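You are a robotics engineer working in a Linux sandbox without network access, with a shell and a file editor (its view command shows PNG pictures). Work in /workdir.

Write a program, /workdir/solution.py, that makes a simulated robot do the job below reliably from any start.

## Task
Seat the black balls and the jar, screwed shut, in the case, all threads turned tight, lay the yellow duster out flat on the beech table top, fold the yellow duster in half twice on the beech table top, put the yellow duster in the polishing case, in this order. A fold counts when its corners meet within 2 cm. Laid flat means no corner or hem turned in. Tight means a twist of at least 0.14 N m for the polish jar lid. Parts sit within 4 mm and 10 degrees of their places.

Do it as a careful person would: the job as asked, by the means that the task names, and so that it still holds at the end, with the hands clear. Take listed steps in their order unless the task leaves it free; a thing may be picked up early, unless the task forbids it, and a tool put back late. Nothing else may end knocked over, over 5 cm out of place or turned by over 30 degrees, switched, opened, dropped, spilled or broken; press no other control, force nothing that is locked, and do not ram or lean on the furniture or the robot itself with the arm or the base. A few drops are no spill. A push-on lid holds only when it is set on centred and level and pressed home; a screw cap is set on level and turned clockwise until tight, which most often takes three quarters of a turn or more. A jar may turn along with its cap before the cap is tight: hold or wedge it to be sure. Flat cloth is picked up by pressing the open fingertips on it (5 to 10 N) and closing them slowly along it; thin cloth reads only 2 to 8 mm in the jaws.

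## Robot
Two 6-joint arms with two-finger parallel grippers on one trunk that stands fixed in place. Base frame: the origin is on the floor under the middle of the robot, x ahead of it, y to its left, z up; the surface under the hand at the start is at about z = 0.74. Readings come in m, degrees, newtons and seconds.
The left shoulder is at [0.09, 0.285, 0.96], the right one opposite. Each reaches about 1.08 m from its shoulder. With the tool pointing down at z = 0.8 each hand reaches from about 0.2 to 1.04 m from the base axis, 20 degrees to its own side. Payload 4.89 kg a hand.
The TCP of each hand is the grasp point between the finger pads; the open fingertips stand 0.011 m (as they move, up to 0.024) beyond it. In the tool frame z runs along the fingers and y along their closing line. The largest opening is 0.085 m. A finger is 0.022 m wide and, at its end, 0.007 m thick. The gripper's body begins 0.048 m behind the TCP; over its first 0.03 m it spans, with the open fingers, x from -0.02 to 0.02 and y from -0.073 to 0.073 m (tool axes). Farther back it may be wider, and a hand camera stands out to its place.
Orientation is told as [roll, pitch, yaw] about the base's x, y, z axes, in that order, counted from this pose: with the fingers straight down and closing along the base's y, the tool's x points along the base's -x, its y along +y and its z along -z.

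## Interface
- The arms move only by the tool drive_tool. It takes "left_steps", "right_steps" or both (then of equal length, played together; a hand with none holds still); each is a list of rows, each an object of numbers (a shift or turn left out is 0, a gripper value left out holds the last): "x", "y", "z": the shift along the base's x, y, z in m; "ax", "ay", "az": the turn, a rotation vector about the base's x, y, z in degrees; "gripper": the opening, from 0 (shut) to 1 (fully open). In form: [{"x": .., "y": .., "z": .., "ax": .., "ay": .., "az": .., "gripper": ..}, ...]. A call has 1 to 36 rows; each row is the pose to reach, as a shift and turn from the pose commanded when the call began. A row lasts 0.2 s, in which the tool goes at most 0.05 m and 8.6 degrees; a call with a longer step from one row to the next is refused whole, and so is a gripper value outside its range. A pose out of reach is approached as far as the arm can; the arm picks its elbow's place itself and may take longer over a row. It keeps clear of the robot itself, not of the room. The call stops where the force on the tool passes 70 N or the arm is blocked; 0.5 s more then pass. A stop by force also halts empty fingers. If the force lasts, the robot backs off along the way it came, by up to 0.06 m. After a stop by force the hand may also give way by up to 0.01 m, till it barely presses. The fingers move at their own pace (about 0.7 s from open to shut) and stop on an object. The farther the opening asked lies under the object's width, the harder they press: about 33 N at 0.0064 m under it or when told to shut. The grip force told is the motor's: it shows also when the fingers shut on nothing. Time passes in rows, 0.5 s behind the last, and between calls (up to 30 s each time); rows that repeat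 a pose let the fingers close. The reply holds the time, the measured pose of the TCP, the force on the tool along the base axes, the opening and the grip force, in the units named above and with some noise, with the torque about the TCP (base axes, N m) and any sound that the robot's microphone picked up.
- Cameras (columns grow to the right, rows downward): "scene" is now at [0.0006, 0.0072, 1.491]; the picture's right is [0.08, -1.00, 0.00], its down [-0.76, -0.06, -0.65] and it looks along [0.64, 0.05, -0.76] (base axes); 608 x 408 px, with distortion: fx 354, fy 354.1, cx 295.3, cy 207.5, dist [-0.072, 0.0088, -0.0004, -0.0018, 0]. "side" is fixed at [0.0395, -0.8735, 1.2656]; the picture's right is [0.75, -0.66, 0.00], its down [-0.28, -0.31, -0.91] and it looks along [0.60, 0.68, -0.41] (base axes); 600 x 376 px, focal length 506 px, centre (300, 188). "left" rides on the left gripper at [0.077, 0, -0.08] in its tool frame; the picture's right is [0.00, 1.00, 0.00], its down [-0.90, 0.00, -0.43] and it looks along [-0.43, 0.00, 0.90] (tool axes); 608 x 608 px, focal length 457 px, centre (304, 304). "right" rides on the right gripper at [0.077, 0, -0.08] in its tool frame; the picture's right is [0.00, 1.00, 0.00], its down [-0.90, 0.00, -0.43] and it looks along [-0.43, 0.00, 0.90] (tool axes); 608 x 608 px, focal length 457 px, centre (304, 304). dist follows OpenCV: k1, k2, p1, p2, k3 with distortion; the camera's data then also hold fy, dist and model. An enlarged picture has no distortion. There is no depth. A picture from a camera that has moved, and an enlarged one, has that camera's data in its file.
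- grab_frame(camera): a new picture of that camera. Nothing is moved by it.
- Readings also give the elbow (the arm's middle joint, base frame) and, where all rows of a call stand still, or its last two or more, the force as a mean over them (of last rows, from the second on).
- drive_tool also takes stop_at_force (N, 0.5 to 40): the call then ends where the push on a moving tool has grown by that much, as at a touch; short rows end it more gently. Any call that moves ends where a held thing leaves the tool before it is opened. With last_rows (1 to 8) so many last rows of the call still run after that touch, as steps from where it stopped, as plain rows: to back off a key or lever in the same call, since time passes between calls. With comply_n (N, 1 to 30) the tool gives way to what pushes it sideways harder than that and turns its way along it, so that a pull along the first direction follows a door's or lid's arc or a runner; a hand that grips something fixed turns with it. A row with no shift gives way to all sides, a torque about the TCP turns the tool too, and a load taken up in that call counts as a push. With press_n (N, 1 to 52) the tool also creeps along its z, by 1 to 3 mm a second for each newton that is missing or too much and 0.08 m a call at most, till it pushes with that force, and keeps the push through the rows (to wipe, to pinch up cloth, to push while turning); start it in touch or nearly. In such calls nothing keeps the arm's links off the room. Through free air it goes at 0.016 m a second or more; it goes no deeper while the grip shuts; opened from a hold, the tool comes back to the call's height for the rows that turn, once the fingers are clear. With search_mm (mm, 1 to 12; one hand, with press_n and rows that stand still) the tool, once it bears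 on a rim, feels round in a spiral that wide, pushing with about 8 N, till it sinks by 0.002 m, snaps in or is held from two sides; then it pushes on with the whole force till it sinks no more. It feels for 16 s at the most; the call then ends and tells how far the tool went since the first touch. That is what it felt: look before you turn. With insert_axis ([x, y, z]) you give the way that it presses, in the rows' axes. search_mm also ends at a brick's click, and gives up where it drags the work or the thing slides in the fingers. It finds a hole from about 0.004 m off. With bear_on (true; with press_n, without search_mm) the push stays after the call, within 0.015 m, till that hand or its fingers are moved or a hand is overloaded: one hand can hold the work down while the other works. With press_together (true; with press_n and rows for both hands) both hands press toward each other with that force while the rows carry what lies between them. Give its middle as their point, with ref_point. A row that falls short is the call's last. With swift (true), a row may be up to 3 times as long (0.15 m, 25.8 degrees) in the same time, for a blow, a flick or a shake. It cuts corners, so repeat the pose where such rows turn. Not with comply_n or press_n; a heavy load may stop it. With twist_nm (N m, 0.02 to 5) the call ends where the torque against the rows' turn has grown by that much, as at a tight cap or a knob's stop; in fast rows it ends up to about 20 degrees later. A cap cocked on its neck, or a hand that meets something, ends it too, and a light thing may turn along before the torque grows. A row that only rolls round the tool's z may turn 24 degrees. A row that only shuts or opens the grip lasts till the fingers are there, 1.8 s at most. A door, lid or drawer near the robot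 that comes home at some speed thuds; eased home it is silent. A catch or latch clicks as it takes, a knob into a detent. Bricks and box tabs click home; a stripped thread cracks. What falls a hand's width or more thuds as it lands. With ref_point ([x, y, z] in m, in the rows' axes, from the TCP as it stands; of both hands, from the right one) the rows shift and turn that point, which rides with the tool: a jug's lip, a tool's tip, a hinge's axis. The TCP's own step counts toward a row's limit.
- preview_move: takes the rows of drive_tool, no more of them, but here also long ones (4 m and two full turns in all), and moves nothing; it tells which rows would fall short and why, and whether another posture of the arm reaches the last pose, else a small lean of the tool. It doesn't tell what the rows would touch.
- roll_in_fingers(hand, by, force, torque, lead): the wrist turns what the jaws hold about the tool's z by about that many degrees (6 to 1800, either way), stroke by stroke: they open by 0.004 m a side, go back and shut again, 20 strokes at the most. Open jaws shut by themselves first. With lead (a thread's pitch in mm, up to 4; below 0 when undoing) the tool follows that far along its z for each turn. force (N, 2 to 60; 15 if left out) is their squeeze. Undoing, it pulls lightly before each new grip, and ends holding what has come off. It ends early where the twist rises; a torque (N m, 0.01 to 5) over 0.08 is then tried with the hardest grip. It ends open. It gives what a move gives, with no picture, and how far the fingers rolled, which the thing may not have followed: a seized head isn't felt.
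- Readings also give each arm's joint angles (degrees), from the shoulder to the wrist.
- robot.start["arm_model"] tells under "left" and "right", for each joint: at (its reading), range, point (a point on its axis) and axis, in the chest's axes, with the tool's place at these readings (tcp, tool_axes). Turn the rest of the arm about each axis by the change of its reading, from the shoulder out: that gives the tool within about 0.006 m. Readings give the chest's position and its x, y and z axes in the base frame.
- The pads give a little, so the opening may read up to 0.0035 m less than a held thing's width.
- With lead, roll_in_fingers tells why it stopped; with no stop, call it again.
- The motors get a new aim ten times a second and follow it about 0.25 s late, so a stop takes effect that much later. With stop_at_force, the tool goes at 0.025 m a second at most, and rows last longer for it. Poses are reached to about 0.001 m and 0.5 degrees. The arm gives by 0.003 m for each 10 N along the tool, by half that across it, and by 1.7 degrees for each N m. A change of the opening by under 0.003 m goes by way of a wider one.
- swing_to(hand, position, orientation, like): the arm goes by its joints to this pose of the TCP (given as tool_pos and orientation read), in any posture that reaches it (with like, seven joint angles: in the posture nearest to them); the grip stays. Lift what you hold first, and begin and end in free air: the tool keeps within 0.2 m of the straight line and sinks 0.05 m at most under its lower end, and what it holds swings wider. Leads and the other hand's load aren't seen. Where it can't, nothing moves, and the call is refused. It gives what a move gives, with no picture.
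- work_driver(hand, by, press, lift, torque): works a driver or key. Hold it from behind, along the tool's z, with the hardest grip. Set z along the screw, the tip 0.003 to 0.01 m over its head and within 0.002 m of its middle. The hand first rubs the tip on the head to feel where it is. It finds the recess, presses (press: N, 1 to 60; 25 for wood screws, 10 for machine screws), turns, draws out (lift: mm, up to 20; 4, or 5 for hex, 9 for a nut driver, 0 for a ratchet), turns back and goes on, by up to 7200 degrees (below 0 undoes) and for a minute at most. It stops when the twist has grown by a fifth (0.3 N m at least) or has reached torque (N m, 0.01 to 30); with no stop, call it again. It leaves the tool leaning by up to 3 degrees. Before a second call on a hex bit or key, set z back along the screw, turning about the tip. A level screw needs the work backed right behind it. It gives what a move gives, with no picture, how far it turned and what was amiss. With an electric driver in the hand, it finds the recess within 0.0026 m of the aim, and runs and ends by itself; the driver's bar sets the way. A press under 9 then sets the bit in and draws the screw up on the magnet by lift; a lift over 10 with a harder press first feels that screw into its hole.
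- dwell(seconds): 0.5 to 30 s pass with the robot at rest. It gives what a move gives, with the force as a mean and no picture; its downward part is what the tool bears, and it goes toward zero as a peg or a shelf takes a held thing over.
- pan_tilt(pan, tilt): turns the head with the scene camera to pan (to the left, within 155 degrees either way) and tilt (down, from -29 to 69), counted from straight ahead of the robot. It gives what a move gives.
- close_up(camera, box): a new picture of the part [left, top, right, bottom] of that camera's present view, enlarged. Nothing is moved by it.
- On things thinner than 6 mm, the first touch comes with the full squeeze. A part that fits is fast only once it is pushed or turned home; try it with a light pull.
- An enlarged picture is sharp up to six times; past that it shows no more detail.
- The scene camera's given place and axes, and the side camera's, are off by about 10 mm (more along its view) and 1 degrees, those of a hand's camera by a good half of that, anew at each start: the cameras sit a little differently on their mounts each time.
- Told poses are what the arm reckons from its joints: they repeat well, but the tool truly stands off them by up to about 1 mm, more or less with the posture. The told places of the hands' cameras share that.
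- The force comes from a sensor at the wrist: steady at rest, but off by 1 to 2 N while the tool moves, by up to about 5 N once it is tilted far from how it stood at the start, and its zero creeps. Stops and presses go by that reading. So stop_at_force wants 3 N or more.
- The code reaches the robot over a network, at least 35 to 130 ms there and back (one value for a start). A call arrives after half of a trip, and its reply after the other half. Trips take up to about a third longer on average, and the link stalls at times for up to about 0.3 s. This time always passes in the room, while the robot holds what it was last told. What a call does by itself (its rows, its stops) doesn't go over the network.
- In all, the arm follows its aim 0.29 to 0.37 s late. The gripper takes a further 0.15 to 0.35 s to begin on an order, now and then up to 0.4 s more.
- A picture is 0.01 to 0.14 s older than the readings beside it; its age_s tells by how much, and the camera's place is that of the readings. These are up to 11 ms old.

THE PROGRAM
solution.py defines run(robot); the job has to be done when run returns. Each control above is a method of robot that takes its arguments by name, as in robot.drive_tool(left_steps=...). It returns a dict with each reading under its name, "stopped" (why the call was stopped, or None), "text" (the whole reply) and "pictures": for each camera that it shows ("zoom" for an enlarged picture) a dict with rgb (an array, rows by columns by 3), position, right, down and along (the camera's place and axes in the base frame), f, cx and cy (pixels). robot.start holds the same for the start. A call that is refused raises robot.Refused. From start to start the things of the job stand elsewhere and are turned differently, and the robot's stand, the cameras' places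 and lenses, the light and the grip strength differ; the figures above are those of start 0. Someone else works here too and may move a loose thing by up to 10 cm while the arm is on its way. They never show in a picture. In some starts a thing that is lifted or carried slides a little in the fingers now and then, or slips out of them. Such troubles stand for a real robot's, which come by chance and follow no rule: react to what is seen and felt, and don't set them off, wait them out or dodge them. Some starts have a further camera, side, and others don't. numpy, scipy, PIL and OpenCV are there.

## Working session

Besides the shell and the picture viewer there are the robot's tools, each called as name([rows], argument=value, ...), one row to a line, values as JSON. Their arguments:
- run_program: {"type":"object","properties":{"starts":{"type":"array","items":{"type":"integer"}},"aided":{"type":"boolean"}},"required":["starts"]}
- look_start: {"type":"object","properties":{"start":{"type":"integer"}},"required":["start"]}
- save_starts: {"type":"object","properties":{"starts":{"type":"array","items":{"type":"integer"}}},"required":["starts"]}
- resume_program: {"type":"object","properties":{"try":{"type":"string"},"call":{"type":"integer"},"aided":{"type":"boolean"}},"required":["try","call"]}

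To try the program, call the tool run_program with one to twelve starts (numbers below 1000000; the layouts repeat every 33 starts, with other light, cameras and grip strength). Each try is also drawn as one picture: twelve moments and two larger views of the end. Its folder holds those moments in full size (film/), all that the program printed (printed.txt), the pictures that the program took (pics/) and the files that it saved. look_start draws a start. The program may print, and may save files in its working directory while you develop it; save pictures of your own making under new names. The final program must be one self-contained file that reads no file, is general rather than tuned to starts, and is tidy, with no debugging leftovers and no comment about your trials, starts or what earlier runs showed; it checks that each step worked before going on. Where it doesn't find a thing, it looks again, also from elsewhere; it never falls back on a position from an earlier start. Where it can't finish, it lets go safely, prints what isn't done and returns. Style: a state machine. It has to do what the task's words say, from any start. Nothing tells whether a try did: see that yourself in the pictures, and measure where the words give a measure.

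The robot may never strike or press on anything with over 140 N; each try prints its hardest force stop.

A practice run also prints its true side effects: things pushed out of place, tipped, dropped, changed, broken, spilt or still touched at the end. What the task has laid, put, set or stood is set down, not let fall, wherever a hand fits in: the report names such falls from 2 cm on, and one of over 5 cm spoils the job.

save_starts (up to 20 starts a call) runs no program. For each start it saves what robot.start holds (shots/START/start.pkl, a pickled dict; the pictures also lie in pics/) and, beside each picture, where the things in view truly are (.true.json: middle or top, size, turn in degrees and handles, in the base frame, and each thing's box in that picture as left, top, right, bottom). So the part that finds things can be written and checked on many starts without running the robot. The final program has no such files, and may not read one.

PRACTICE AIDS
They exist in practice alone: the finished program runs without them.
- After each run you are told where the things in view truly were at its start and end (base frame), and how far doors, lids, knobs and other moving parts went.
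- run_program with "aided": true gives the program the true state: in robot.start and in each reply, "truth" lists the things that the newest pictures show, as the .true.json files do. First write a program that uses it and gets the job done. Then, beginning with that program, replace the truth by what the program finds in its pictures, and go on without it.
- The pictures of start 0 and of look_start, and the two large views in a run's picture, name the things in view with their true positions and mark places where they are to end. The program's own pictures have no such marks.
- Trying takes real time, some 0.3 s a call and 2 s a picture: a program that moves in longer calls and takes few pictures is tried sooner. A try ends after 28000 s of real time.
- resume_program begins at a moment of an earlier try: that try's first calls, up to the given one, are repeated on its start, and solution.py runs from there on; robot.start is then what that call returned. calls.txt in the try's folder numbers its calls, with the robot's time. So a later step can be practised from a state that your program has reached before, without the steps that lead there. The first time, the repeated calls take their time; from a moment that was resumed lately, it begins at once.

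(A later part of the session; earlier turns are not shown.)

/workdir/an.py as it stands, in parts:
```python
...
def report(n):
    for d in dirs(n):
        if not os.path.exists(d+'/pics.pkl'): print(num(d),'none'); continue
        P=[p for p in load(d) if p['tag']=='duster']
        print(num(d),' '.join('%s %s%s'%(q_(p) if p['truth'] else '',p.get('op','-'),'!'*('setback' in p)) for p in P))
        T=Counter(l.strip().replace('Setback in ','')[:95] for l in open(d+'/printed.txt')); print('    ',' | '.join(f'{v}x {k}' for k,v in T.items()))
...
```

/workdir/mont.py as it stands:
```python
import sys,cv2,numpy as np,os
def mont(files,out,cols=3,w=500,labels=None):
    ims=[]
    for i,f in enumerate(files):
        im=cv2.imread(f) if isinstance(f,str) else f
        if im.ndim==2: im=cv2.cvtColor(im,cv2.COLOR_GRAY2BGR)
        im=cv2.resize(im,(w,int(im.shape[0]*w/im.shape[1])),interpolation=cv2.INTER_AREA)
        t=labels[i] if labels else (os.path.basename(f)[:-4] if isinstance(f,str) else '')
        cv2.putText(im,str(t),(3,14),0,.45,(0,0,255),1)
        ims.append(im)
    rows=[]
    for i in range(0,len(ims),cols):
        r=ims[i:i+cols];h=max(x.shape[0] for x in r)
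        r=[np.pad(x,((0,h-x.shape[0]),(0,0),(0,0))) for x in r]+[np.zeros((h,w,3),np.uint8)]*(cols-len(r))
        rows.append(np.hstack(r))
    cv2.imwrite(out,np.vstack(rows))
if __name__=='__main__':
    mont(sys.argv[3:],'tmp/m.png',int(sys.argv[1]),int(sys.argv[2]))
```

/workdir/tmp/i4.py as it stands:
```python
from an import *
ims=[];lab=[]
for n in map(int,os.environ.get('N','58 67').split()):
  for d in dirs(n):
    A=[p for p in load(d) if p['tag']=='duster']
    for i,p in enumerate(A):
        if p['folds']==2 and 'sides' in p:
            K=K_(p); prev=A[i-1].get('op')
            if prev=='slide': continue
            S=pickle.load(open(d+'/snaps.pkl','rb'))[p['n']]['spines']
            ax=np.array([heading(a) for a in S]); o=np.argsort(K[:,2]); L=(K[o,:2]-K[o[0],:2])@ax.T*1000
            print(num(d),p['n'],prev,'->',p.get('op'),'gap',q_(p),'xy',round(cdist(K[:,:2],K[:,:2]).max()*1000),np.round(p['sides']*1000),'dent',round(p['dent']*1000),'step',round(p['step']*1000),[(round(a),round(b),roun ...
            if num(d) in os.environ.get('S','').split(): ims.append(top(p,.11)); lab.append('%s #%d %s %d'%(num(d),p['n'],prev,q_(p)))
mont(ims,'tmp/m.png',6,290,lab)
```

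run_program(starts=[373,376,388,394,366,378,379,380,383,369,377,386], aided=true)

```text
start 373: the program ran to its end; ended at 920 s after 414 calls; force stops 0; side effects: none; picture: runs/078_start373/film.png
truly, at the start (base frame, m): polish jar middle [0.475, -0.491, 0.763], turned -69.0 degrees; black ball middle [0.233, -0.771, 0.746], turned -24.0 degrees; black ball middle [0.163, -0.674, 0.746], turned -86.0 degrees; polish jar lid middle [0.335, -0.531, 0.746], turned -160.0 degrees; yellow duster middle [0.912, -0.26, 0.757], its own corners [[0.917, -0.239, 0.741], [0.84, -0.313, 0.741], [0.987, -0.338, 0.741], [0.978, -0.172, 0.741]], 29% lying open; beech table top top [0.688, -0.504, 0.74], turned 45.0 degrees; polishing case top [0.42, -0.682, 0.745], turned -135.0 degrees; ball rest middle [0.247, -0.626, 0.744], turned -45.0 degrees
truly, at the end (base frame, m): polish jar middle [0.51, -0.771, 0.767], turned -77.0 degrees; black ball middle [0.559, -0.722, 0.762], turned 21.0 degrees; black ball middle [0.461, -0.821, 0.762], turned -42.0 degrees; polish jar lid middle [0.51, -0.771, 0.788], turned 111.0 degrees; yellow duster middle [0.42, -0.669, 0.748], its own corners [[0.426, -0.578, 0.756], [0.424, -0.576, 0.756], [0.424, -0.571, 0.749], [0.426, -0.57, 0.749]], 27% lying open; beech table top top [0.688, -0.504, 0.74], turned 45.0 degrees; polishing case top [0.421, -0.682, 0.745], turned -135.0 degrees; polishing case middle [0.445, -0.706, 0.75], turned -135.0 degrees; ball rest middle [0.247, -0.626, 0.744], turned -45.0 degrees
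truly, parts that move: light switch rocker turns from -7 (shut) to 7 (open) degrees: 7 at the start, 7 to 7 on the way, 7 at the end
Setback in laying the duster flat: the fingers have no hold of the duster
Setback in laying the duster flat: the fingers have no hold of the duster
The job is done.

start 376: the program ran to its end; ended at 850 s after 388 calls; force stops 0; side effects: none; picture: runs/078_start376/film.png
truly, at the start (base frame, m): polish jar middle [0.72, -0.207, 0.763], turned 113.0 degrees; black ball middle [0.64, -0.527, 0.751], turned 14.0 degrees; black ball middle [0.79, -0.267, 0.746], turned -19.0 degrees; polish jar lid middle [0.77, -0.66, 0.746], turned -78.0 degrees; yellow duster middle [0.79, 0.256, 0.757], its own corners [[0.81, 0.269, 0.741], [0.827, 0.171, 0.741], [0.787, 0.3, 0.779], [0.759, 0.404, 0.744]], 24% lying open; beech table top top [0.893, -0.12, 0.74], turned 90.0 degrees; polishing case top [0.829, -0.435, 0.745], turned -90.0 degrees; ball rest middle [0.642, -0.547, 0.744], turned 4.0 degrees; polishing case middle [0.863, -0.435, 0.75], turned -90.0 degrees
truly, at the end (base frame, m): polish jar middle [0.957, -0.435, 0.767], turned 89.0 degrees; black ball middle [0.956, -0.365, 0.762], turned 44.0 degrees; polish jar lid middle [0.957, -0.435, 0.788], turned -137.0 degrees; yellow duster middle [0.822, -0.428, 0.748], its own corners [[0.756, -0.361, 0.759], [0.756, -0.36, 0.751], [0.754, -0.356, 0.749], [0.755, -0.354, 0.746]], 27% lying open; beech table top top [0.893, -0.12, 0.74], turned 90.0 degrees; polishing case top [0.83, -0.435, 0.745], turned -90.0 degrees; ball rest middle [0.642, -0.547, 0.744], turned 4.0 degrees
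truly, parts that move: light switch rocker turns from -7 (shut) to 7 (open) degrees: 7 at the start, 7 to 7 on the way, 7 at the end
Setback in laying the duster flat: the fingers have no hold of the duster
The job is done.

start 388: the program ran to its end; ended at 1419 s after 593 calls; force stops 0; side effects: none; picture: runs/078_start388/film.png
truly, at the start (base frame, m): polish jar middle [0.661, -0.321, 0.763], turned -50.0 degrees; black ball middle [0.627, -0.415, 0.746], turned 43.0 degrees; polish jar lid middle [0.724, -0.525, 0.746], turned -69.0 degrees; yellow duster middle [0.857, 0.317, 0.758], its own corners [[0.868, 0.316, 0.74], [0.822, 0.235, 0.741], [0.933, 0.322, 0.776], [0.931, 0.443, 0.741]], 27% lying open; beech table top top [0.893, -0.02, 0.74], turned 90.0 degrees; polishing case top [0.829, -0.335, 0.745], turned -90.0 degrees; ball rest middle [0.667, -0.418, 0.744], turned 0.0 degrees
truly, at the end (base frame, m): polish jar middle [0.958, -0.334, 0.767], turned -32.0 degrees; black ball middle [0.958, -0.264, 0.762], turned 45.0 degrees; polish jar lid middle [0.958, -0.334, 0.788], turned -140.0 degrees; yellow duster middle [0.801, -0.008, 0.742], its own corners [[0.914, 0.139, 0.741], [0.944, -0.141, 0.741], [0.661, -0.156, 0.741], [0.66, 0.131, 0.748]], 90% lying open; beech table top top [0.893, -0.02, 0.74], turned 90.0 degrees; polishing case top [0.832, -0.334, 0.745], turned -90.0 degrees
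truly, parts that move: light switch rocker turns from -7 (shut) to 7 (open) degrees: 7 at the start, 7 to 7 on the way, 7 at the end
Setback in seating the jar: the jar is no longer where it was seen
Setback in laying the duster flat: the fingers have no hold of the duster
CUT

start 394: the program ran to its end; ended at 964 s after 457 calls; force stops 0; side effects: none; picture: runs/078_start394/film.png
truly, at the start (base frame, m): polish jar middle [0.706, -0.131, 0.763], turned 15.0 degrees; black ball middle [0.685, -0.198, 0.746], turned -125.0 degrees; black ball middle [0.759, 0.073, 0.746], turned -46.0 degrees; polish jar lid middle [0.823, -0.358, 0.746], turned 70.0 degrees; yellow duster middle [0.896, 0.485, 0.76], its own corners [[0.929, 0.459, 0.741], [0.864, 0.374, 0.759], [0.867, 0.515, 0.79], [0.945, 0.629, 0.741]], 26% lying open; beech table top top [0.943, 0.13, 0.74], turned 90.0 degrees; polishing case top [0.879, -0.185, 0.745], turned -90.0 degrees; ball rest middle [0.717, -0.268, 0.744], turned 0.0 degrees; polishing case middle [0.913, -0.185, 0.75], turned -90.0 degrees
truly, at the end (base frame, m): polish jar middle [1.009, -0.183, 0.767], turned 28.0 degrees; black ball middle [1.009, -0.253, 0.762], turned -78.0 degrees; polish jar lid middle [1.009, -0.183, 0.788], turned -1.0 degrees; yellow duster middle [0.873, -0.174, 0.748], its own corners [[0.807, -0.104, 0.749], [0.808, -0.106, 0.748], [0.805, -0.101, 0.747], [0.805, -0.099, 0.746]], 27% lying open; beech table top top [0.943, 0.13, 0.74], turned 90.0 degrees; polishing case top [0.883, -0.183, 0.745], turned -90.0 degrees; ball rest middle [0.717, -0.268, 0.744], turned 0.0 degrees
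Setback in seating the balls: stopped in row 20 (right hand): the held thing left the tool; the commanded pose is now the measured one
Setback in seating the balls: the ball is not held as it should be
Setback in seating the balls: the ball is not held as it should be
Setback in seating the balls: the ball is not held as it should be
The job is done.

start 366: the program ran to its end; ended at 919 s after 413 calls; force stops 0; side effects: none; picture: runs/078_start366/film.png
truly, at the start (base frame, m): polish jar middle [0.606, -0.455, 0.763], turned -111.0 degrees; black ball middle [0.71, -0.464, 0.746], turned 165.0 degrees; black ball middle [0.658, -0.037, 0.746], turned -55.0 degrees; polish jar lid middle [0.723, -0.019, 0.746], turned -124.0 degrees; yellow duster middle [0.77, 0.311, 0.76], its own corners [[0.752, 0.31, 0.745], [0.776, 0.208, 0.742], [0.724, 0.309, 0.802], [0.814, 0.446, 0.743]], 19% lying open; beech table top top [0.843, 0.03, 0.74], turned 90.0 degrees; polishing case top [0.779, -0.285, 0.745], turned -90.0 degrees; ball rest middle [0.617, -0.368, 0.744], turned 0.0 degrees; polishing case middle [0.813, -0.285, 0.75], turned -90.0 degrees
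truly, at the end (base frame, m): polish jar middle [0.906, -0.285, 0.767], turned -152.0 degrees; black ball middle [0.906, -0.215, 0.762], turned 180.0 degrees; black ball middle [0.906, -0.356, 0.762], turned -70.0 degrees; polish jar lid middle [0.906, -0.285, 0.788], turned 139.0 degrees; yellow duster middle [0.771, -0.277, 0.748], its own corners [[0.705, -0.203, 0.752], [0.706, -0.202, 0.746], [0.709, -0.207, 0.755], [0.707, -0.206, 0.754]], 26% lying open; beech table top top [0.843, 0.03, 0.74], turned 90.0 degrees; polishing case top [0.78, -0.285, 0.745], turned -90.0 degrees; ball rest middle [0.617, -0.368, 0.744], turned 0.0 degrees
truly, parts that move: light switch rocker turns from -7 (shut) to 7 (open) degrees: 7 at the start, 7 to 7 on the way, 7 at the end
The job is done.

start 378: the program ran to its end; ended at 717 s after 332 calls; force stops 0; side effects: none; picture: runs/078_start378/film.png
truly, at the start (base frame, m): polish jar middle [0.625, -0.124, 0.763], turned -27.0 degrees; black ball middle [0.566, -0.197, 0.746], turned -170.0 degrees; black ball middle [0.529, -0.377, 0.746], turned 72.0 degrees; polish jar lid middle [0.577, -0.311, 0.746], turned -80.0 degrees; yellow duster middle [0.78, 0.344, 0.76], its own corners [[0.792, 0.341, 0.741], [0.753, 0.248, 0.741], [0.805, 0.297, 0.767], [0.78, 0.471, 0.741]], 22% lying open; beech table top top [0.793, -0.02, 0.74], turned 90.0 degrees; polishing case top [0.729, -0.335, 0.745], turned -90.0 degrees; polishing case middle [0.763, -0.335, 0.75], turned -90.0 degrees; ball rest middle [0.567, -0.418, 0.744], turned 0.0 degrees
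truly, at the end (base frame, m): polish jar middle [0.857, -0.335, 0.767], turned -32.0 degrees; black ball middle [0.857, -0.405, 0.762], turned 174.0 degrees; black ball middle [0.857, -0.265, 0.762], turned 87.0 degrees; polish jar lid middle [0.857, -0.335, 0.788], turned -160.0 degrees; yellow duster middle [0.725, -0.324, 0.748], its own corners [[0.656, -0.256, 0.747], [0.662, -0.253, 0.747], [0.655, -0.251, 0.746], [0.664, -0.256, 0.754]], 26% lying open; beech table top top [0.793, -0.02, 0.74], turned 90.0 degrees; polishing case top [0.731, -0.335, 0.745], turned -90.0 degrees; ball rest middle [0.567, -0.418, 0.744], turned 0.0 degrees
truly, parts that move: light switch rocker turns from -7 (shut) to 7 (open) degrees: 7 at the start, 7 to 7 on the way, 7 at the end
The job is done.

start 379: the program ran to its end; ended at 633 s after 311 calls; force stops 0; side effects: none; picture: runs/078_start379/film.png
truly, at the start (base frame, m): polish jar middle [0.594, -0.186, 0.763], turned 154.0 degrees; black ball middle [0.734, -0.556, 0.746], turned 55.0 degrees; black ball middle [0.482, -0.317, 0.746], turned -28.0 degrees; polish jar lid middle [0.513, -0.612, 0.746], turned 136.0 degrees; yellow duster middle [0.67, 0.233, 0.757], its own corners [[0.694, 0.211, 0.741], [0.669, 0.116, 0.752], [0.613, 0.268, 0.743], [0.712, 0.352, 0.742]], 24% lying open; beech table top top [0.743, -0.07, 0.74], turned 90.0 degrees; polishing case top [0.679, -0.385, 0.745], turned -90.0 degrees; ball rest middle [0.517, -0.468, 0.744], turned 0.0 degrees; polishing case middle [0.713, -0.385, 0.75], turned -90.0 degrees
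truly, at the end (base frame, m): polish jar middle [0.807, -0.384, 0.767], turned 148.0 degrees; black ball middle [0.807, -0.315, 0.762], turned 70.0 degrees; black ball middle [0.806, -0.454, 0.762], turned -29.0 degrees; polish jar lid middle [0.807, -0.384, 0.788], turned 96.0 degrees; yellow duster middle [0.673, -0.375, 0.748], its own corners [[0.608, -0.306, 0.752], [0.608, -0.306, 0.748], [0.601, -0.304, 0.747], [0.602, -0.305, 0.746]], 27% lying open; beech table top top [0.743, -0.07, 0.74], turned 90.0 degrees; polishing case top [0.681, -0.384, 0.745], turned -90.0 degrees; ball rest middle [0.517, -0.468, 0.744], turned 0.0 degrees; polishing case middle [0.715, -0.384, 0.75], turned -90.0 degrees
truly, parts that move: light switch rocker turns from -7 (shut) to 7 (open) degrees: 7 at the start, 7 to 7 on the way, 7 at the end
The job is done.

start 380: the program ran to its end; ended at 768 s after 370 calls; force stops 0; side effects: none; picture: runs/078_start380/film.png
truly, at the start (base frame, m): polish jar middle [0.478, -0.107, 0.763], turned -27.0 degrees; black ball middle [0.58, -0.449, 0.746], turned 155.0 degrees; black ball middle [0.386, -0.229, 0.746], turned -108.0 degrees; polish jar lid middle [0.432, -0.193, 0.746], turned -94.0 degrees; yellow duster middle [0.577, 0.387, 0.759], its own corners [[0.575, 0.401, 0.741], [0.506, 0.304, 0.741], [0.671, 0.345, 0.741], [0.618, 0.496, 0.741]], 28% lying open; beech table top top [0.643, 0.03, 0.74], turned 90.0 degrees; polishing case top [0.579, -0.285, 0.745], turned -90.0 degrees; polishing case middle [0.613, -0.285, 0.75], turned -90.0 degrees; ball rest middle [0.417, -0.368, 0.744], turned 0.0 degrees
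truly, at the end (base frame, m): polish jar middle [0.705, -0.285, 0.767], turned -32.0 degrees; black ball middle [0.706, -0.214, 0.762], turned 173.0 degrees; black ball middle [0.705, -0.355, 0.762], turned -124.0 degrees; polish jar lid middle [0.705, -0.285, 0.788], turned 173.0 degrees; yellow duster middle [0.571, -0.276, 0.747], its own corners [[0.506, -0.208, 0.758], [0.506, -0.21, 0.754], [0.502, -0.207, 0.747], [0.503, -0.205, 0.746]], 25% lying open; beech table top top [0.643, 0.03, 0.74], turned 90.0 degrees; polishing case top [0.579, -0.285, 0.745], turned -90.0 degrees; ball rest middle [0.417, -0.368, 0.744], turned 0.0 degrees; polishing case middle [0.613, -0.285, 0.75], turned -90.0 degrees; light switch rocker middle [0.934, 0.5, 1.143], turned to 7.0 degrees (shut -7.0, open 7.0)
truly, parts that move: light switch rocker turns from -7 (shut) to 7 (open) degrees: 7 at the start, 7 to 7 on the way, 7 at the end
Setback in laying the duster flat: the fingers have no hold of the duster
The job is done.

start 383: the program ran to its end; ended at 760 s after 344 calls; force stops 0; side effects: none; picture: runs/078_start383/film.png
truly, at the start (base frame, m): polish jar middle [0.673, -0.099, 0.763], turned -171.0 degrees; black ball middle [0.765, -0.329, 0.746], turned 27.0 degrees; black ball middle [0.718, 0.086, 0.746], turned -131.0 degrees; polish jar lid middle [0.673, -0.18, 0.746], turned -36.0 degrees; yellow duster middle [0.851, 0.407, 0.759], its own corners [[0.865, 0.403, 0.741], [0.836, 0.302, 0.746], [0.847, 0.419, 0.797], [0.901, 0.54, 0.741]], 24% lying open; beech table top top [0.893, 0.13, 0.74], turned 90.0 degrees; polishing case top [0.829, -0.185, 0.745], turned -90.0 degrees; ball rest middle [0.667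, -0.268, 0.744], turned 0.0 degrees
truly, at the end (base frame, m): polish jar middle [0.956, -0.185, 0.767], turned 149.0 degrees; black ball middle [0.957, -0.254, 0.762], turned -161.0 degrees; polish jar lid middle [0.956, -0.185, 0.788], turned -152.0 degrees; yellow duster middle [0.82, -0.178, 0.748], its own corners [[0.756, -0.104, 0.754], [0.755, -0.106, 0.748], [0.756, -0.104, 0.747], [0.753, -0.103, 0.746]], 26% lying open; beech table top top [0.893, 0.13, 0.74], turned 90.0 degrees; polishing case top [0.83, -0.184, 0.745], turned -90.0 degrees; ball rest middle [0.667, -0.268, 0.744], turned 0.0 degrees
truly, parts that move: light switch rocker turns from -7 (shut) to 7 (open) degrees: 7 at the start, 7 to 7 on the way, 7 at the end
Setback in laying the duster flat: the fingers have no hold of the duster
The job is done.

start 369: the program ran to its end; ended at 667 s after 325 calls; force stops 0; side effects: none; picture: runs/078_start369/film.png
truly, at the start (base frame, m): polish jar middle [0.471, -0.128, 0.763], turned -101.0 degrees; polish jar lid middle [0.5, -0.565, 0.746], turned 164.0 degrees; yellow duster middle [0.647, 0.259, 0.761], its own corners [[0.683, 0.24, 0.741], [0.658, 0.166, 0.741], [0.585, 0.265, 0.764], [0.681, 0.401, 0.741]], 23% lying open; beech table top top [0.693, -0.02, 0.74], turned 90.0 degrees; polishing case top [0.629, -0.335, 0.745], turned -90.0 degrees; polishing case middle [0.663, -0.335, 0.75], turned -90.0 degrees; ball rest middle [0.467, -0.418, 0.744], turned 0.0 degrees
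truly, at the end (base frame, m): polish jar middle [0.756, -0.335, 0.767], turned -152.0 degrees; black ball middle [0.756, -0.405, 0.762], turned -143.0 degrees; polish jar lid middle [0.756, -0.335, 0.788], turned 107.0 degrees; yellow duster middle [0.622, -0.328, 0.75], its own corners [[0.559, -0.255, 0.753], [0.559, -0.257, 0.75], [0.557, -0.254, 0.749], [0.556, -0.254, 0.748]], 25% lying open; beech table top top [0.693, -0.02, 0.74], turned 90.0 degrees; polishing case top [0.63, -0.334, 0.745], turned -90.0 degrees; ball rest middle [0.467, -0.418, 0.744], turned 0.0 degrees; polishing case middle [0.664, -0.334, 0.75], turned -90.0 degrees
truly, parts that move: light switch rocker turns from -7 (shut) to 7 (open) degrees: 7 at the start, 7 to 7 on the way, 7 at the end
The job is done.

start 377: the program ran to its end; ended at 1000 s after 458 calls; force stops 0; side effects: none; picture: runs/078_start377/film.png
truly, at the start (base frame, m): polish jar middle [0.676, -0.032, 0.763], turned 173.0 degrees; black ball middle [0.582, -0.372, 0.746], turned -37.0 degrees; black ball middle [0.593, 0.063, 0.746], turned -40.0 degrees; polish jar lid middle [0.617, -0.213, 0.746], turned -128.0 degrees; yellow duster middle [0.801, 0.355, 0.761], its own corners [[0.795, 0.372, 0.74], [0.768, 0.273, 0.741], [0.869, 0.313, 0.754], [0.856, 0.473, 0.741]], 24% lying open; beech table top top [0.843, 0.08, 0.74], turned 90.0 degrees; polishing case top [0.779, -0.235, 0.745], turned -90.0 degrees; ball rest middle [0.617, -0.318, 0.744], turned 0.0 degrees; polishing case middle [0.813, -0.235, 0.75], turned -90.0 degrees
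truly, at the end (base frame, m): polish jar middle [0.906, -0.235, 0.767], turned 148.0 degrees; black ball middle [0.906, -0.164, 0.762], turned -67.0 degrees; black ball middle [0.905, -0.304, 0.762], turned -70.0 degrees; polish jar lid middle [0.906, -0.235, 0.788], turned 173.0 degrees; yellow duster middle [0.773, -0.227, 0.748], its own corners [[0.709, -0.156, 0.753], [0.707, -0.157, 0.749], [0.704, -0.159, 0.749], [0.705, -0.156, 0.746]], 26% lying open; beech table top top [0.843, 0.08, 0.74], turned 90.0 degrees; polishing case top [0.78, -0.235, 0.745], turned -90.0 degrees; ball rest middle [0.617, -0.318, 0.744], turned 0.0 degrees
truly, parts that move: light switch rocker turns from -7 (shut) to 7 (open) degrees: 7 at the start, 7 to 7 on the way, 7 at the end
Setback in seating the jar: stopped in row 8 (right hand): the held thing left the tool; the commanded pose is now the measured one
Setback in screwing the jar shut: stopped in row 17 (right hand): the held thing left the tool; the commanded pose is now the measured one
Setback in laying the duster flat: the fingers have no hold of the duster
The job is done.

start 386: the program ran to its end; ended at 696 s after 340 calls; force stops 0; side effects: none; picture: runs/078_start386/film.png
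truly, at the start (base frame, m): polish jar middle [0.604, 0.068, 0.763], turned 24.0 degrees; black ball middle [0.507, -0.155, 0.746], turned 55.0 degrees; black ball middle [0.542, -0.125, 0.746], turned 145.0 degrees; polish jar lid middle [0.719, -0.307, 0.746], turned 140.0 degrees; yellow duster middle [0.611, 0.491, 0.758], its own corners [[0.615, 0.516, 0.741], [0.593, 0.4, 0.741], [0.579, 0.526, 0.755], [0.651, 0.606, 0.741]], 19% lying open; beech table top top [0.743, 0.18, 0.74], turned 90.0 degrees; polishing case top [0.679, -0.135, 0.745], turned -90.0 degrees; ball rest middle [0.517, -0.218, 0.744], turned 0.0 degrees; polishing case middle [0.713, -0.135, 0.75], turned -90.0 degrees
truly, at the end (base frame, m): polish jar middle [0.805, -0.135, 0.767], turned -92.0 degrees; black ball middle [0.805, -0.204, 0.762], turned -35.0 degrees; black ball middle [0.805, -0.065, 0.762], turned 130.0 degrees; polish jar lid middle [0.805, -0.135, 0.788], turned 69.0 degrees; yellow duster middle [0.672, -0.127, 0.75], its own corners [[0.607, -0.052, 0.746], [0.612, -0.057, 0.751], [0.607, -0.055, 0.75], [0.609, -0.052, 0.747]], 25% lying open; beech table top top [0.743, 0.18, 0.74], turned 90.0 degrees; polishing case top [0.679, -0.135, 0.745], turned -90.0 degrees; ball rest middle [0.517, -0.218, 0.744], turned 0.0 degrees
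truly, parts that move: light switch rocker turns from -7 (shut) to 7 (open) degrees: 7 at the start, 7 to 7 on the way, 7 at the end
Setback in seating the jar: stopped in row 13 (right hand): the held thing left the tool; the commanded pose is now the measured one
The job is done.
```

```bash
cd /workdir && python3 - <<'E'
from an import *
report(78)
E
N=78 S="373 376 388 394 366 378 379 380 383 369 377 386" python3 - < tmp/i4.py; cat an.py
```

```text
366 105 slide 97 pair 100 slide 100 pair 189 slide 184 pair 262 smooth 181 pair 287 smooth 287 pair 272 smooth 272 tug 288 fold1 12 slide 12 fold2 8 slide 16 stow 11 -
     1x The job is done.
369 78 pair 107 slide 103 pair 273 smooth 284 tug 287 fold1 5 slide 8 fold2 5 slide 5 stow 6 -
     1x The job is done.
373 91 slide 79 pair! 80 slide 85 pair! 81 single 107 slide 129 pair 217 slide 175 slide 193 pair 274 smooth 283 tug 288 fold1 6 slide 6 fold2 9 slide 12 slide 14 stow 11 -
     2x laying the duster flat: the fingers have no hold of the duster | 1x The job is done.
376 99 pair 191 slide 184 pair 152 slide 151 pair! 127 pair 234 slide 145 pair 277 tug 290 fold1 8 slide 16 fold2 12 slide 24 stow 15 -
     1x laying the duster flat: the fingers have no hold of the duster | 1x The job is done.
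377 103 slide 46 pair 183 slide 167 pair 233 slide 228 pair 231 smooth 235 tug 235 tug 235 tug 234 pair! 206 slide 205 pair 280 tug 284 fold1 7 slide 14 fold2 9 slide 18 stow 8 -
     1x seating the jar: stopped in row 8 (right hand): the held thing left the tool; the commanded pos | 1x screwing the jar shut: stopped in row 17 (right hand): the held thing left the tool; the comman | 1x laying the duster flat: the fingers have no hold of the duster | 1x The job is done.
378 76 pair 83 slide 88 pair 277 tug 285 pair 286 tug 289 fold1 8 slide 11 fold2 16 slide 19 stow 13 -
     1x The job is done.
379 99 pair 113 slide 106 pair 275 tug 290 fold1 6 slide 10 fold2 5 slide 15 stow 9 -
     1x The job is done.
380 104 slide 91 slide 113 pair 197 pair! 175 pair 235 smooth 236 slide 214 pair 291 fold1 10 slide 13 fold2 12 slide 17 stow 13 -
     1x laying the duster flat: the fingers have no hold of the duster | 1x The job is done.
383 105 slide 106 pair 61 slide 75 pair! 79 pair 229 pair 285 tug 288 fold1 5 slide 12 fold2 7 slide 11 stow 9 -
     1x laying the duster flat: the fingers have no hold of the duster | 1x The job is done.
386 97 pair 52 slide 53 pair 273 smooth 284 tug 289 fold1 3 slide 4 fold2 5 slide 10 stow 9 -
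     1x seating the jar: stopped in row 13 (right hand): the held thing left the tool; the commanded po | 1x The job is done.
388 93 slide 113 pair 176 slide 120 pair 205 slide 197 pair 284 smooth 286 tug 290 fold1 6 slide 6 fold2 8 single 155 slide 153 pair 133 slide 125 pair 195 smooth 227 single 100 pair 162 slide 167 pair 268 smooth 267 tug 280 tug 278 tug 280 slide 263 pair! 249 pair 256 smooth 254 -
     1x seating the jar: the jar is no longer where it was seen | 1x laying the duster flat: the fingers have no hold of the duster | 1x CUT
394 109 slide 100 pair 140 slide 145 pair 271 smooth 276 tug 281 tug 289 fold1 8 slide 12 fold2 8 slide 13 stow 8 -
     1x seating the balls: stopped in row 20 (right hand): the held thing left the tool; the commanded  | 3x seating the balls: the ball is not held as it should be | 1x The job is done.
366 370 fold2 -> slide gap 8 xy 5 [145. 147. 150. 151.] dent 2 step 0 [(0, 0, 1), (1, -2, 3), (4, -2, 6), (5, -1, 7)]
366 409 stow -> None gap 11 xy 6 [148. 150. 150. 152.] dent 1 step 0 [(0, 0, 6), (1, -1, 12), (4, 1, 14), (5, 3, 15)]
369 279 fold2 -> slide gap 5 xy 3 [146. 149. 149. 151.] dent 1 step 0 [(0, 0, 2), (1, -1, 3), (3, -1, 4), (1, -3, 6)]
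369 321 stow -> None gap 6 xy 4 [140. 146. 149. 154.] dent 2 step 0 [(0, 0, 8), (0, 1, 9), (3, 3, 10), (1, 3, 13)]
373 360 fold2 -> slide gap 9 xy 5 [147. 147. 150. 151.] dent 5 step 3 [(0, 0, 3), (4, -2, 3), (4, 2, 10), (5, 1, 11)]
373 410 stow -> None gap 11 xy 8 [148. 151. 151. 153.] dent 2 step 6 [(0, 0, 9), (2, -1, 9), (6, 3, 16), (6, 6, 16)]
376 345 fold2 -> slide gap 12 xy 6 [148. 148. 151. 152.] dent 3 step 0 [(0, 0, 1), (1, -2, 1), (5, 0, 3), (6, -2, 11)]
376 384 stow -> None gap 15 xy 7 [147. 150. 153. 153.] dent 1 step 5 [(0, 0, 6), (2, -1, 9), (6, 1, 11), (7, 1, 19)]
377 415 fold2 -> slide gap 9 xy 6 [147. 148. 150. 151.] dent 1 step 0 [(0, 0, 1), (3, -1, 3), (5, -4, 3), (2, -2, 10)]
377 454 stow -> None gap 8 xy 6 [147. 149. 150. 153.] dent 2 step 0 [(0, 0, 6), (1, 2, 9), (3, -1, 9), (0, 4, 13)]
378 289 fold2 -> slide gap 16 xy 9 [144. 147. 149. 150.] dent 2 step 6 [(0, 0, 1), (1, 6, 2), (5, -1, 4), (5, 7, 15)]
378 328 stow -> None gap 13 xy 10 [143. 149. 151. 153.] dent 2 step 4 [(0, 0, 6), (5, 1, 7), (2, 7, 7), (4, 9, 14)]
379 262 fold2 -> slide gap 5 xy 4 [146. 147. 148. 152.] dent 1 step 0 [(0, 0, 1), (2, -1, 1), (3, 3, 2), (2, 1, 6)]
379 307 stow -> None gap 9 xy 7 [147. 150. 151. 153.] dent 1 step 5 [(0, 0, 6), (-1, -1, 7), (1, 6, 8), (1, 6, 12)]
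380 327 fold2 -> slide gap 12 xy 7 [148. 149. 150. 151.] dent 2 step 0 [(0, 0, 1), (2, -7, 1), (5, -1, 8), (3, -4, 12)]
380 366 stow -> None gap 13 xy 6 [148. 151. 151. 153.] dent 3 step 3 [(0, 0, 6), (2, -1, 7), (5, 3, 14), (3, 3, 18)]
383 301 fold2 -> slide gap 7 xy 3 [147. 147. 150. 151.] dent 1 step 0 [(0, 0, 1), (1, 2, 2), (3, 1, 4), (2, -1, 8)]
383 340 stow -> None gap 9 xy 4 [148. 149. 150. 153.] dent 2 step 4 [(0, 0, 6), (1, 3, 7), (3, 2, 8), (1, 3, 14)]
386 291 fold2 -> slide gap 5 xy 4 [140. 147. 149. 151.] dent 2 step 0 [(0, 0, 1), (-3, 2, 1), (0, -1, 4), (0, 2, 5)]
386 336 stow -> None gap 9 xy 7 [139. 150. 151. 152.] dent 2 step 0 [(0, 0, 6), (0, 2, 7), (3, 0, 10), (5, 5, 11)]
388 319 fold2 -> single gap 8 xy 8 [146. 148. 149. 152.] dent 2 step 10 [(0, 0, 1), (1, 5, 2), (4, 4, 5), (6, -1, 5)]
394 411 fold2 -> slide gap 8 xy 8 [147. 148. 149. 150.] dent 1 step 7 [(0, 0, 1), (2, 0, 1), (7, 3, 4), (4, 1, 5)]
394 453 stow -> None gap 8 xy 8 [148. 151. 152. 152.] dent 2 step 7 [(0, 0, 6), (2, 0, 7), (7, 3, 8), (5, 2, 9)]
import sys,pickle,glob,json,os
sys.path.insert(0,'/workdir')
from lib import *
from mont import mont
def load(d):
    P=pickle.load(open(d+'/pics.pkl','rb'))
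    for p in P: p['dir']=d
    return P
def view(p):
    q=dict(p['pic']);q['rgb']=cv2.imdecode(q['rgb'],1)
    return View(q) if p['pose'] is None else View.of_hand(q,p['pose'],p['mount'])
def dirs(n): return sorted(glob.glob(f'/workdir/runs/{int(n):03d}_*'),key=lambda d:int(''.join(c for c in d.split('start')[1].split('_')[0] if c.isdigit())))
def true(p,name,key='centre'): return [t for t in (p['truth'] or []) if t['name']==name and key in t]
def top(p,half=0.22,mark=True):
    v=view(p);c=v.ground([304,226]);s=find_duster(v,c)
    if s: c=s.centre
    pl=Plan(v,c,half,0.001,0.002);im=pl.rgb[...,::-1].copy()
    if mark:
        for t in true(p,'yellow duster'):
            for k in t['own_corners']: cv2.circle(im,tuple(map(int,pl.to_cells(v.ground(v.project(np.array(k)),0.002)))),3,(255,0,0),-1)
        for k in p.get('picks',[]): cv2.circle(im,tuple(map(int,pl.to_cells(k))),9,(0,0,255),2)
    return np.ascontiguousarray(im.transpose(1,0,2)[::-1,::-1])
def states(n,cols=6,w=160,sel=None):
    ims=[];lab=[]
    for d in dirs(n):
        s=d.split('start')[1]
        if sel and s not in sel: continue
        P=[p for p in load(d) if p['tag']=='duster']
        r=[top(p) for p in P];l=[f"{s} #{p['n']}" for p in P]
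        k=-len(r)%cols;ims+=r+[np.zeros((10,10,3),'u1')]*k;lab+=l+['']*k
    return ims,lab
def num(d): return d.split('start')[1]
def gaps(K):
    D=cdist(K,K)*1000; return round(min(max(D[0,1],D[2,3]),max(D[0,3],D[1,2]))),round(D.max())
def steps(n,keep=lambda s:True,cols=12,w=150,half=0.2,sel=None):
    ims=[];lab=[]
    for d in dirs(n):
        if not os.path.exists(d+'/pics.pkl') or sel and int(num(d)) not in sel: continue
        P=[p for p in load(d) if 'step' in p and keep(p['step'])]
        r=[top(p,half) for p in P];l=[]
        for p in P:
            t=true(p,'yellow duster'); l.append(f"{num(d)} {p['step']} "+(f"{t[0]['lies_open']} "+('' if p['step'][0]=='s' else str(gaps(t[0]['own_corners'])[t[0]['lies_open']<.38])) if t else ''))
        k=-len(r)%cols;ims+=r+[np.zeros((10,10,3),'u1')]*k;lab+=l+['']*k
    mont(ims,'tmp/m.png',cols,w,lab)
def seq(n,keep=lambda s:True,cols=17,w=115,half=0.19,sel=None):
    ims=[];lab=[]
    for d in dirs(n):
        if not os.path.exists(d+'/pics.pkl') or sel and int(num(d)) not in sel: continue
        P=[p for p in load(d) if p['tag']=='duster' and keep(p)]
        r=[top(p,half) for p in P];l=[]
        for i,p in enumerate(P):
            op=p.get('op','')
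            l.append((num(d)+' ' if i==0 else '')+(p.get('variant','pair')+'f'*bool(p.get('flips'))+'s'*('stretch' in p) if op=='pair' else op)+'!'*('setback' in p)+'L'*(min(p.get('widths2',[1]))<.0007))
        k=-len(r)%cols;ims+=r+[np.zeros((10,10,3),'u1')]*k;lab+=l+['']*k
    mont(ims,'tmp/m.png',cols,w,lab)
def K_(p): t=true(p,'yellow duster'); return np.array(t[0]['own_corners']) if t else np.zeros((4,3))
def shape_(p): v=view(p); return find_duster(v,v.ground([304,226]))
def seq(n,keep=lambda s:True,cols=17,w=115,half=0.19,sel=None,pad=True):
    ims=[];lab=[]
    for d in dirs(n):
        if not os.path.exists(d+'/pics.pkl') or sel and int(num(d)) not in sel: continue
        P=[p for p in load(d) if p['tag']=='duster' and keep(p)]
        r=[top(p,half) for p in P];l=[(num(d)+' ' if i==0 else '')+p.get('op','')+'!'*('setback' in p) for i,p in enumerate(P)]
        k=-len(r)%cols*pad;ims+=r+[np.zeros((10,10,3),'u1')]*k;lab+=l+['']*k
    mont(ims,'tmp/m.png',cols,w,lab)
def q_(p):
    K=K_(p); return round(1000*np.linalg.norm(K-np.roll(K,1,0),axis=1).min()) if p['folds']==0 else gaps(K)[p['folds']-1]
def report(n):
    for d in dirs(n):
        if not os.path.exists(d+'/pics.pkl'): print(num(d),'none'); continue
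        P=[p for p in load(d) if p['tag']=='duster']
        print(num(d),' '.join('%s %s%s'%(q_(p) if p['truth'] else '',p.get('op','-'),'!'*('setback' in p)) for p in P))
        T=Counter(l.strip().replace('Setback in ','')[:95] for l in open(d+'/printed.txt')); print('    ',' | '.join(f'{v}x {k}' for k,v in T.items()))
def cstate(p):
    if 'cs' not in p:
        s=shape_(p); K=K_(p); p['cs']=None
        if s and s.cover>.86 and K.any():
            C=s.corners(); j=cdist(K[:,:2],C).argmin(1)
            if len(set(j))==4: p['cs']=[(round(1000*distance(k[:2],C[i])),round(1000*(k[2]-.741)),round(-1000*depth_in(s.outline,C[i])),C[i]) for k,i in zip(K,j)]
    return p['cs']
def trans(ns):
    import collections
    R=collections.defaultdict(list)
    for n in ns:
      for d in dirs(n):
        if not os.path.exists(d+'/pics.pkl'): continue
        P=[p for p in load(d) if p['tag']=='duster']
        for a,b in zip(P,P[1:]):
            op=a.get('op')
            if op is None or 'setback' in a or not cstate(b): continue
            op=a.get('variant',op)+'f'*bool(a.get('flips')) if op!='smooth' else op
            for i in range(4):
                held=cdist([K_(a)[i,:2]],a['picks']).min()<.06
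                if op=='smooth' and not held: continue
                R[op,bool(held)].append((cstate(a)[i][:2] if cstate(a) else None,cstate(b)[i][:2]))
    return R
```

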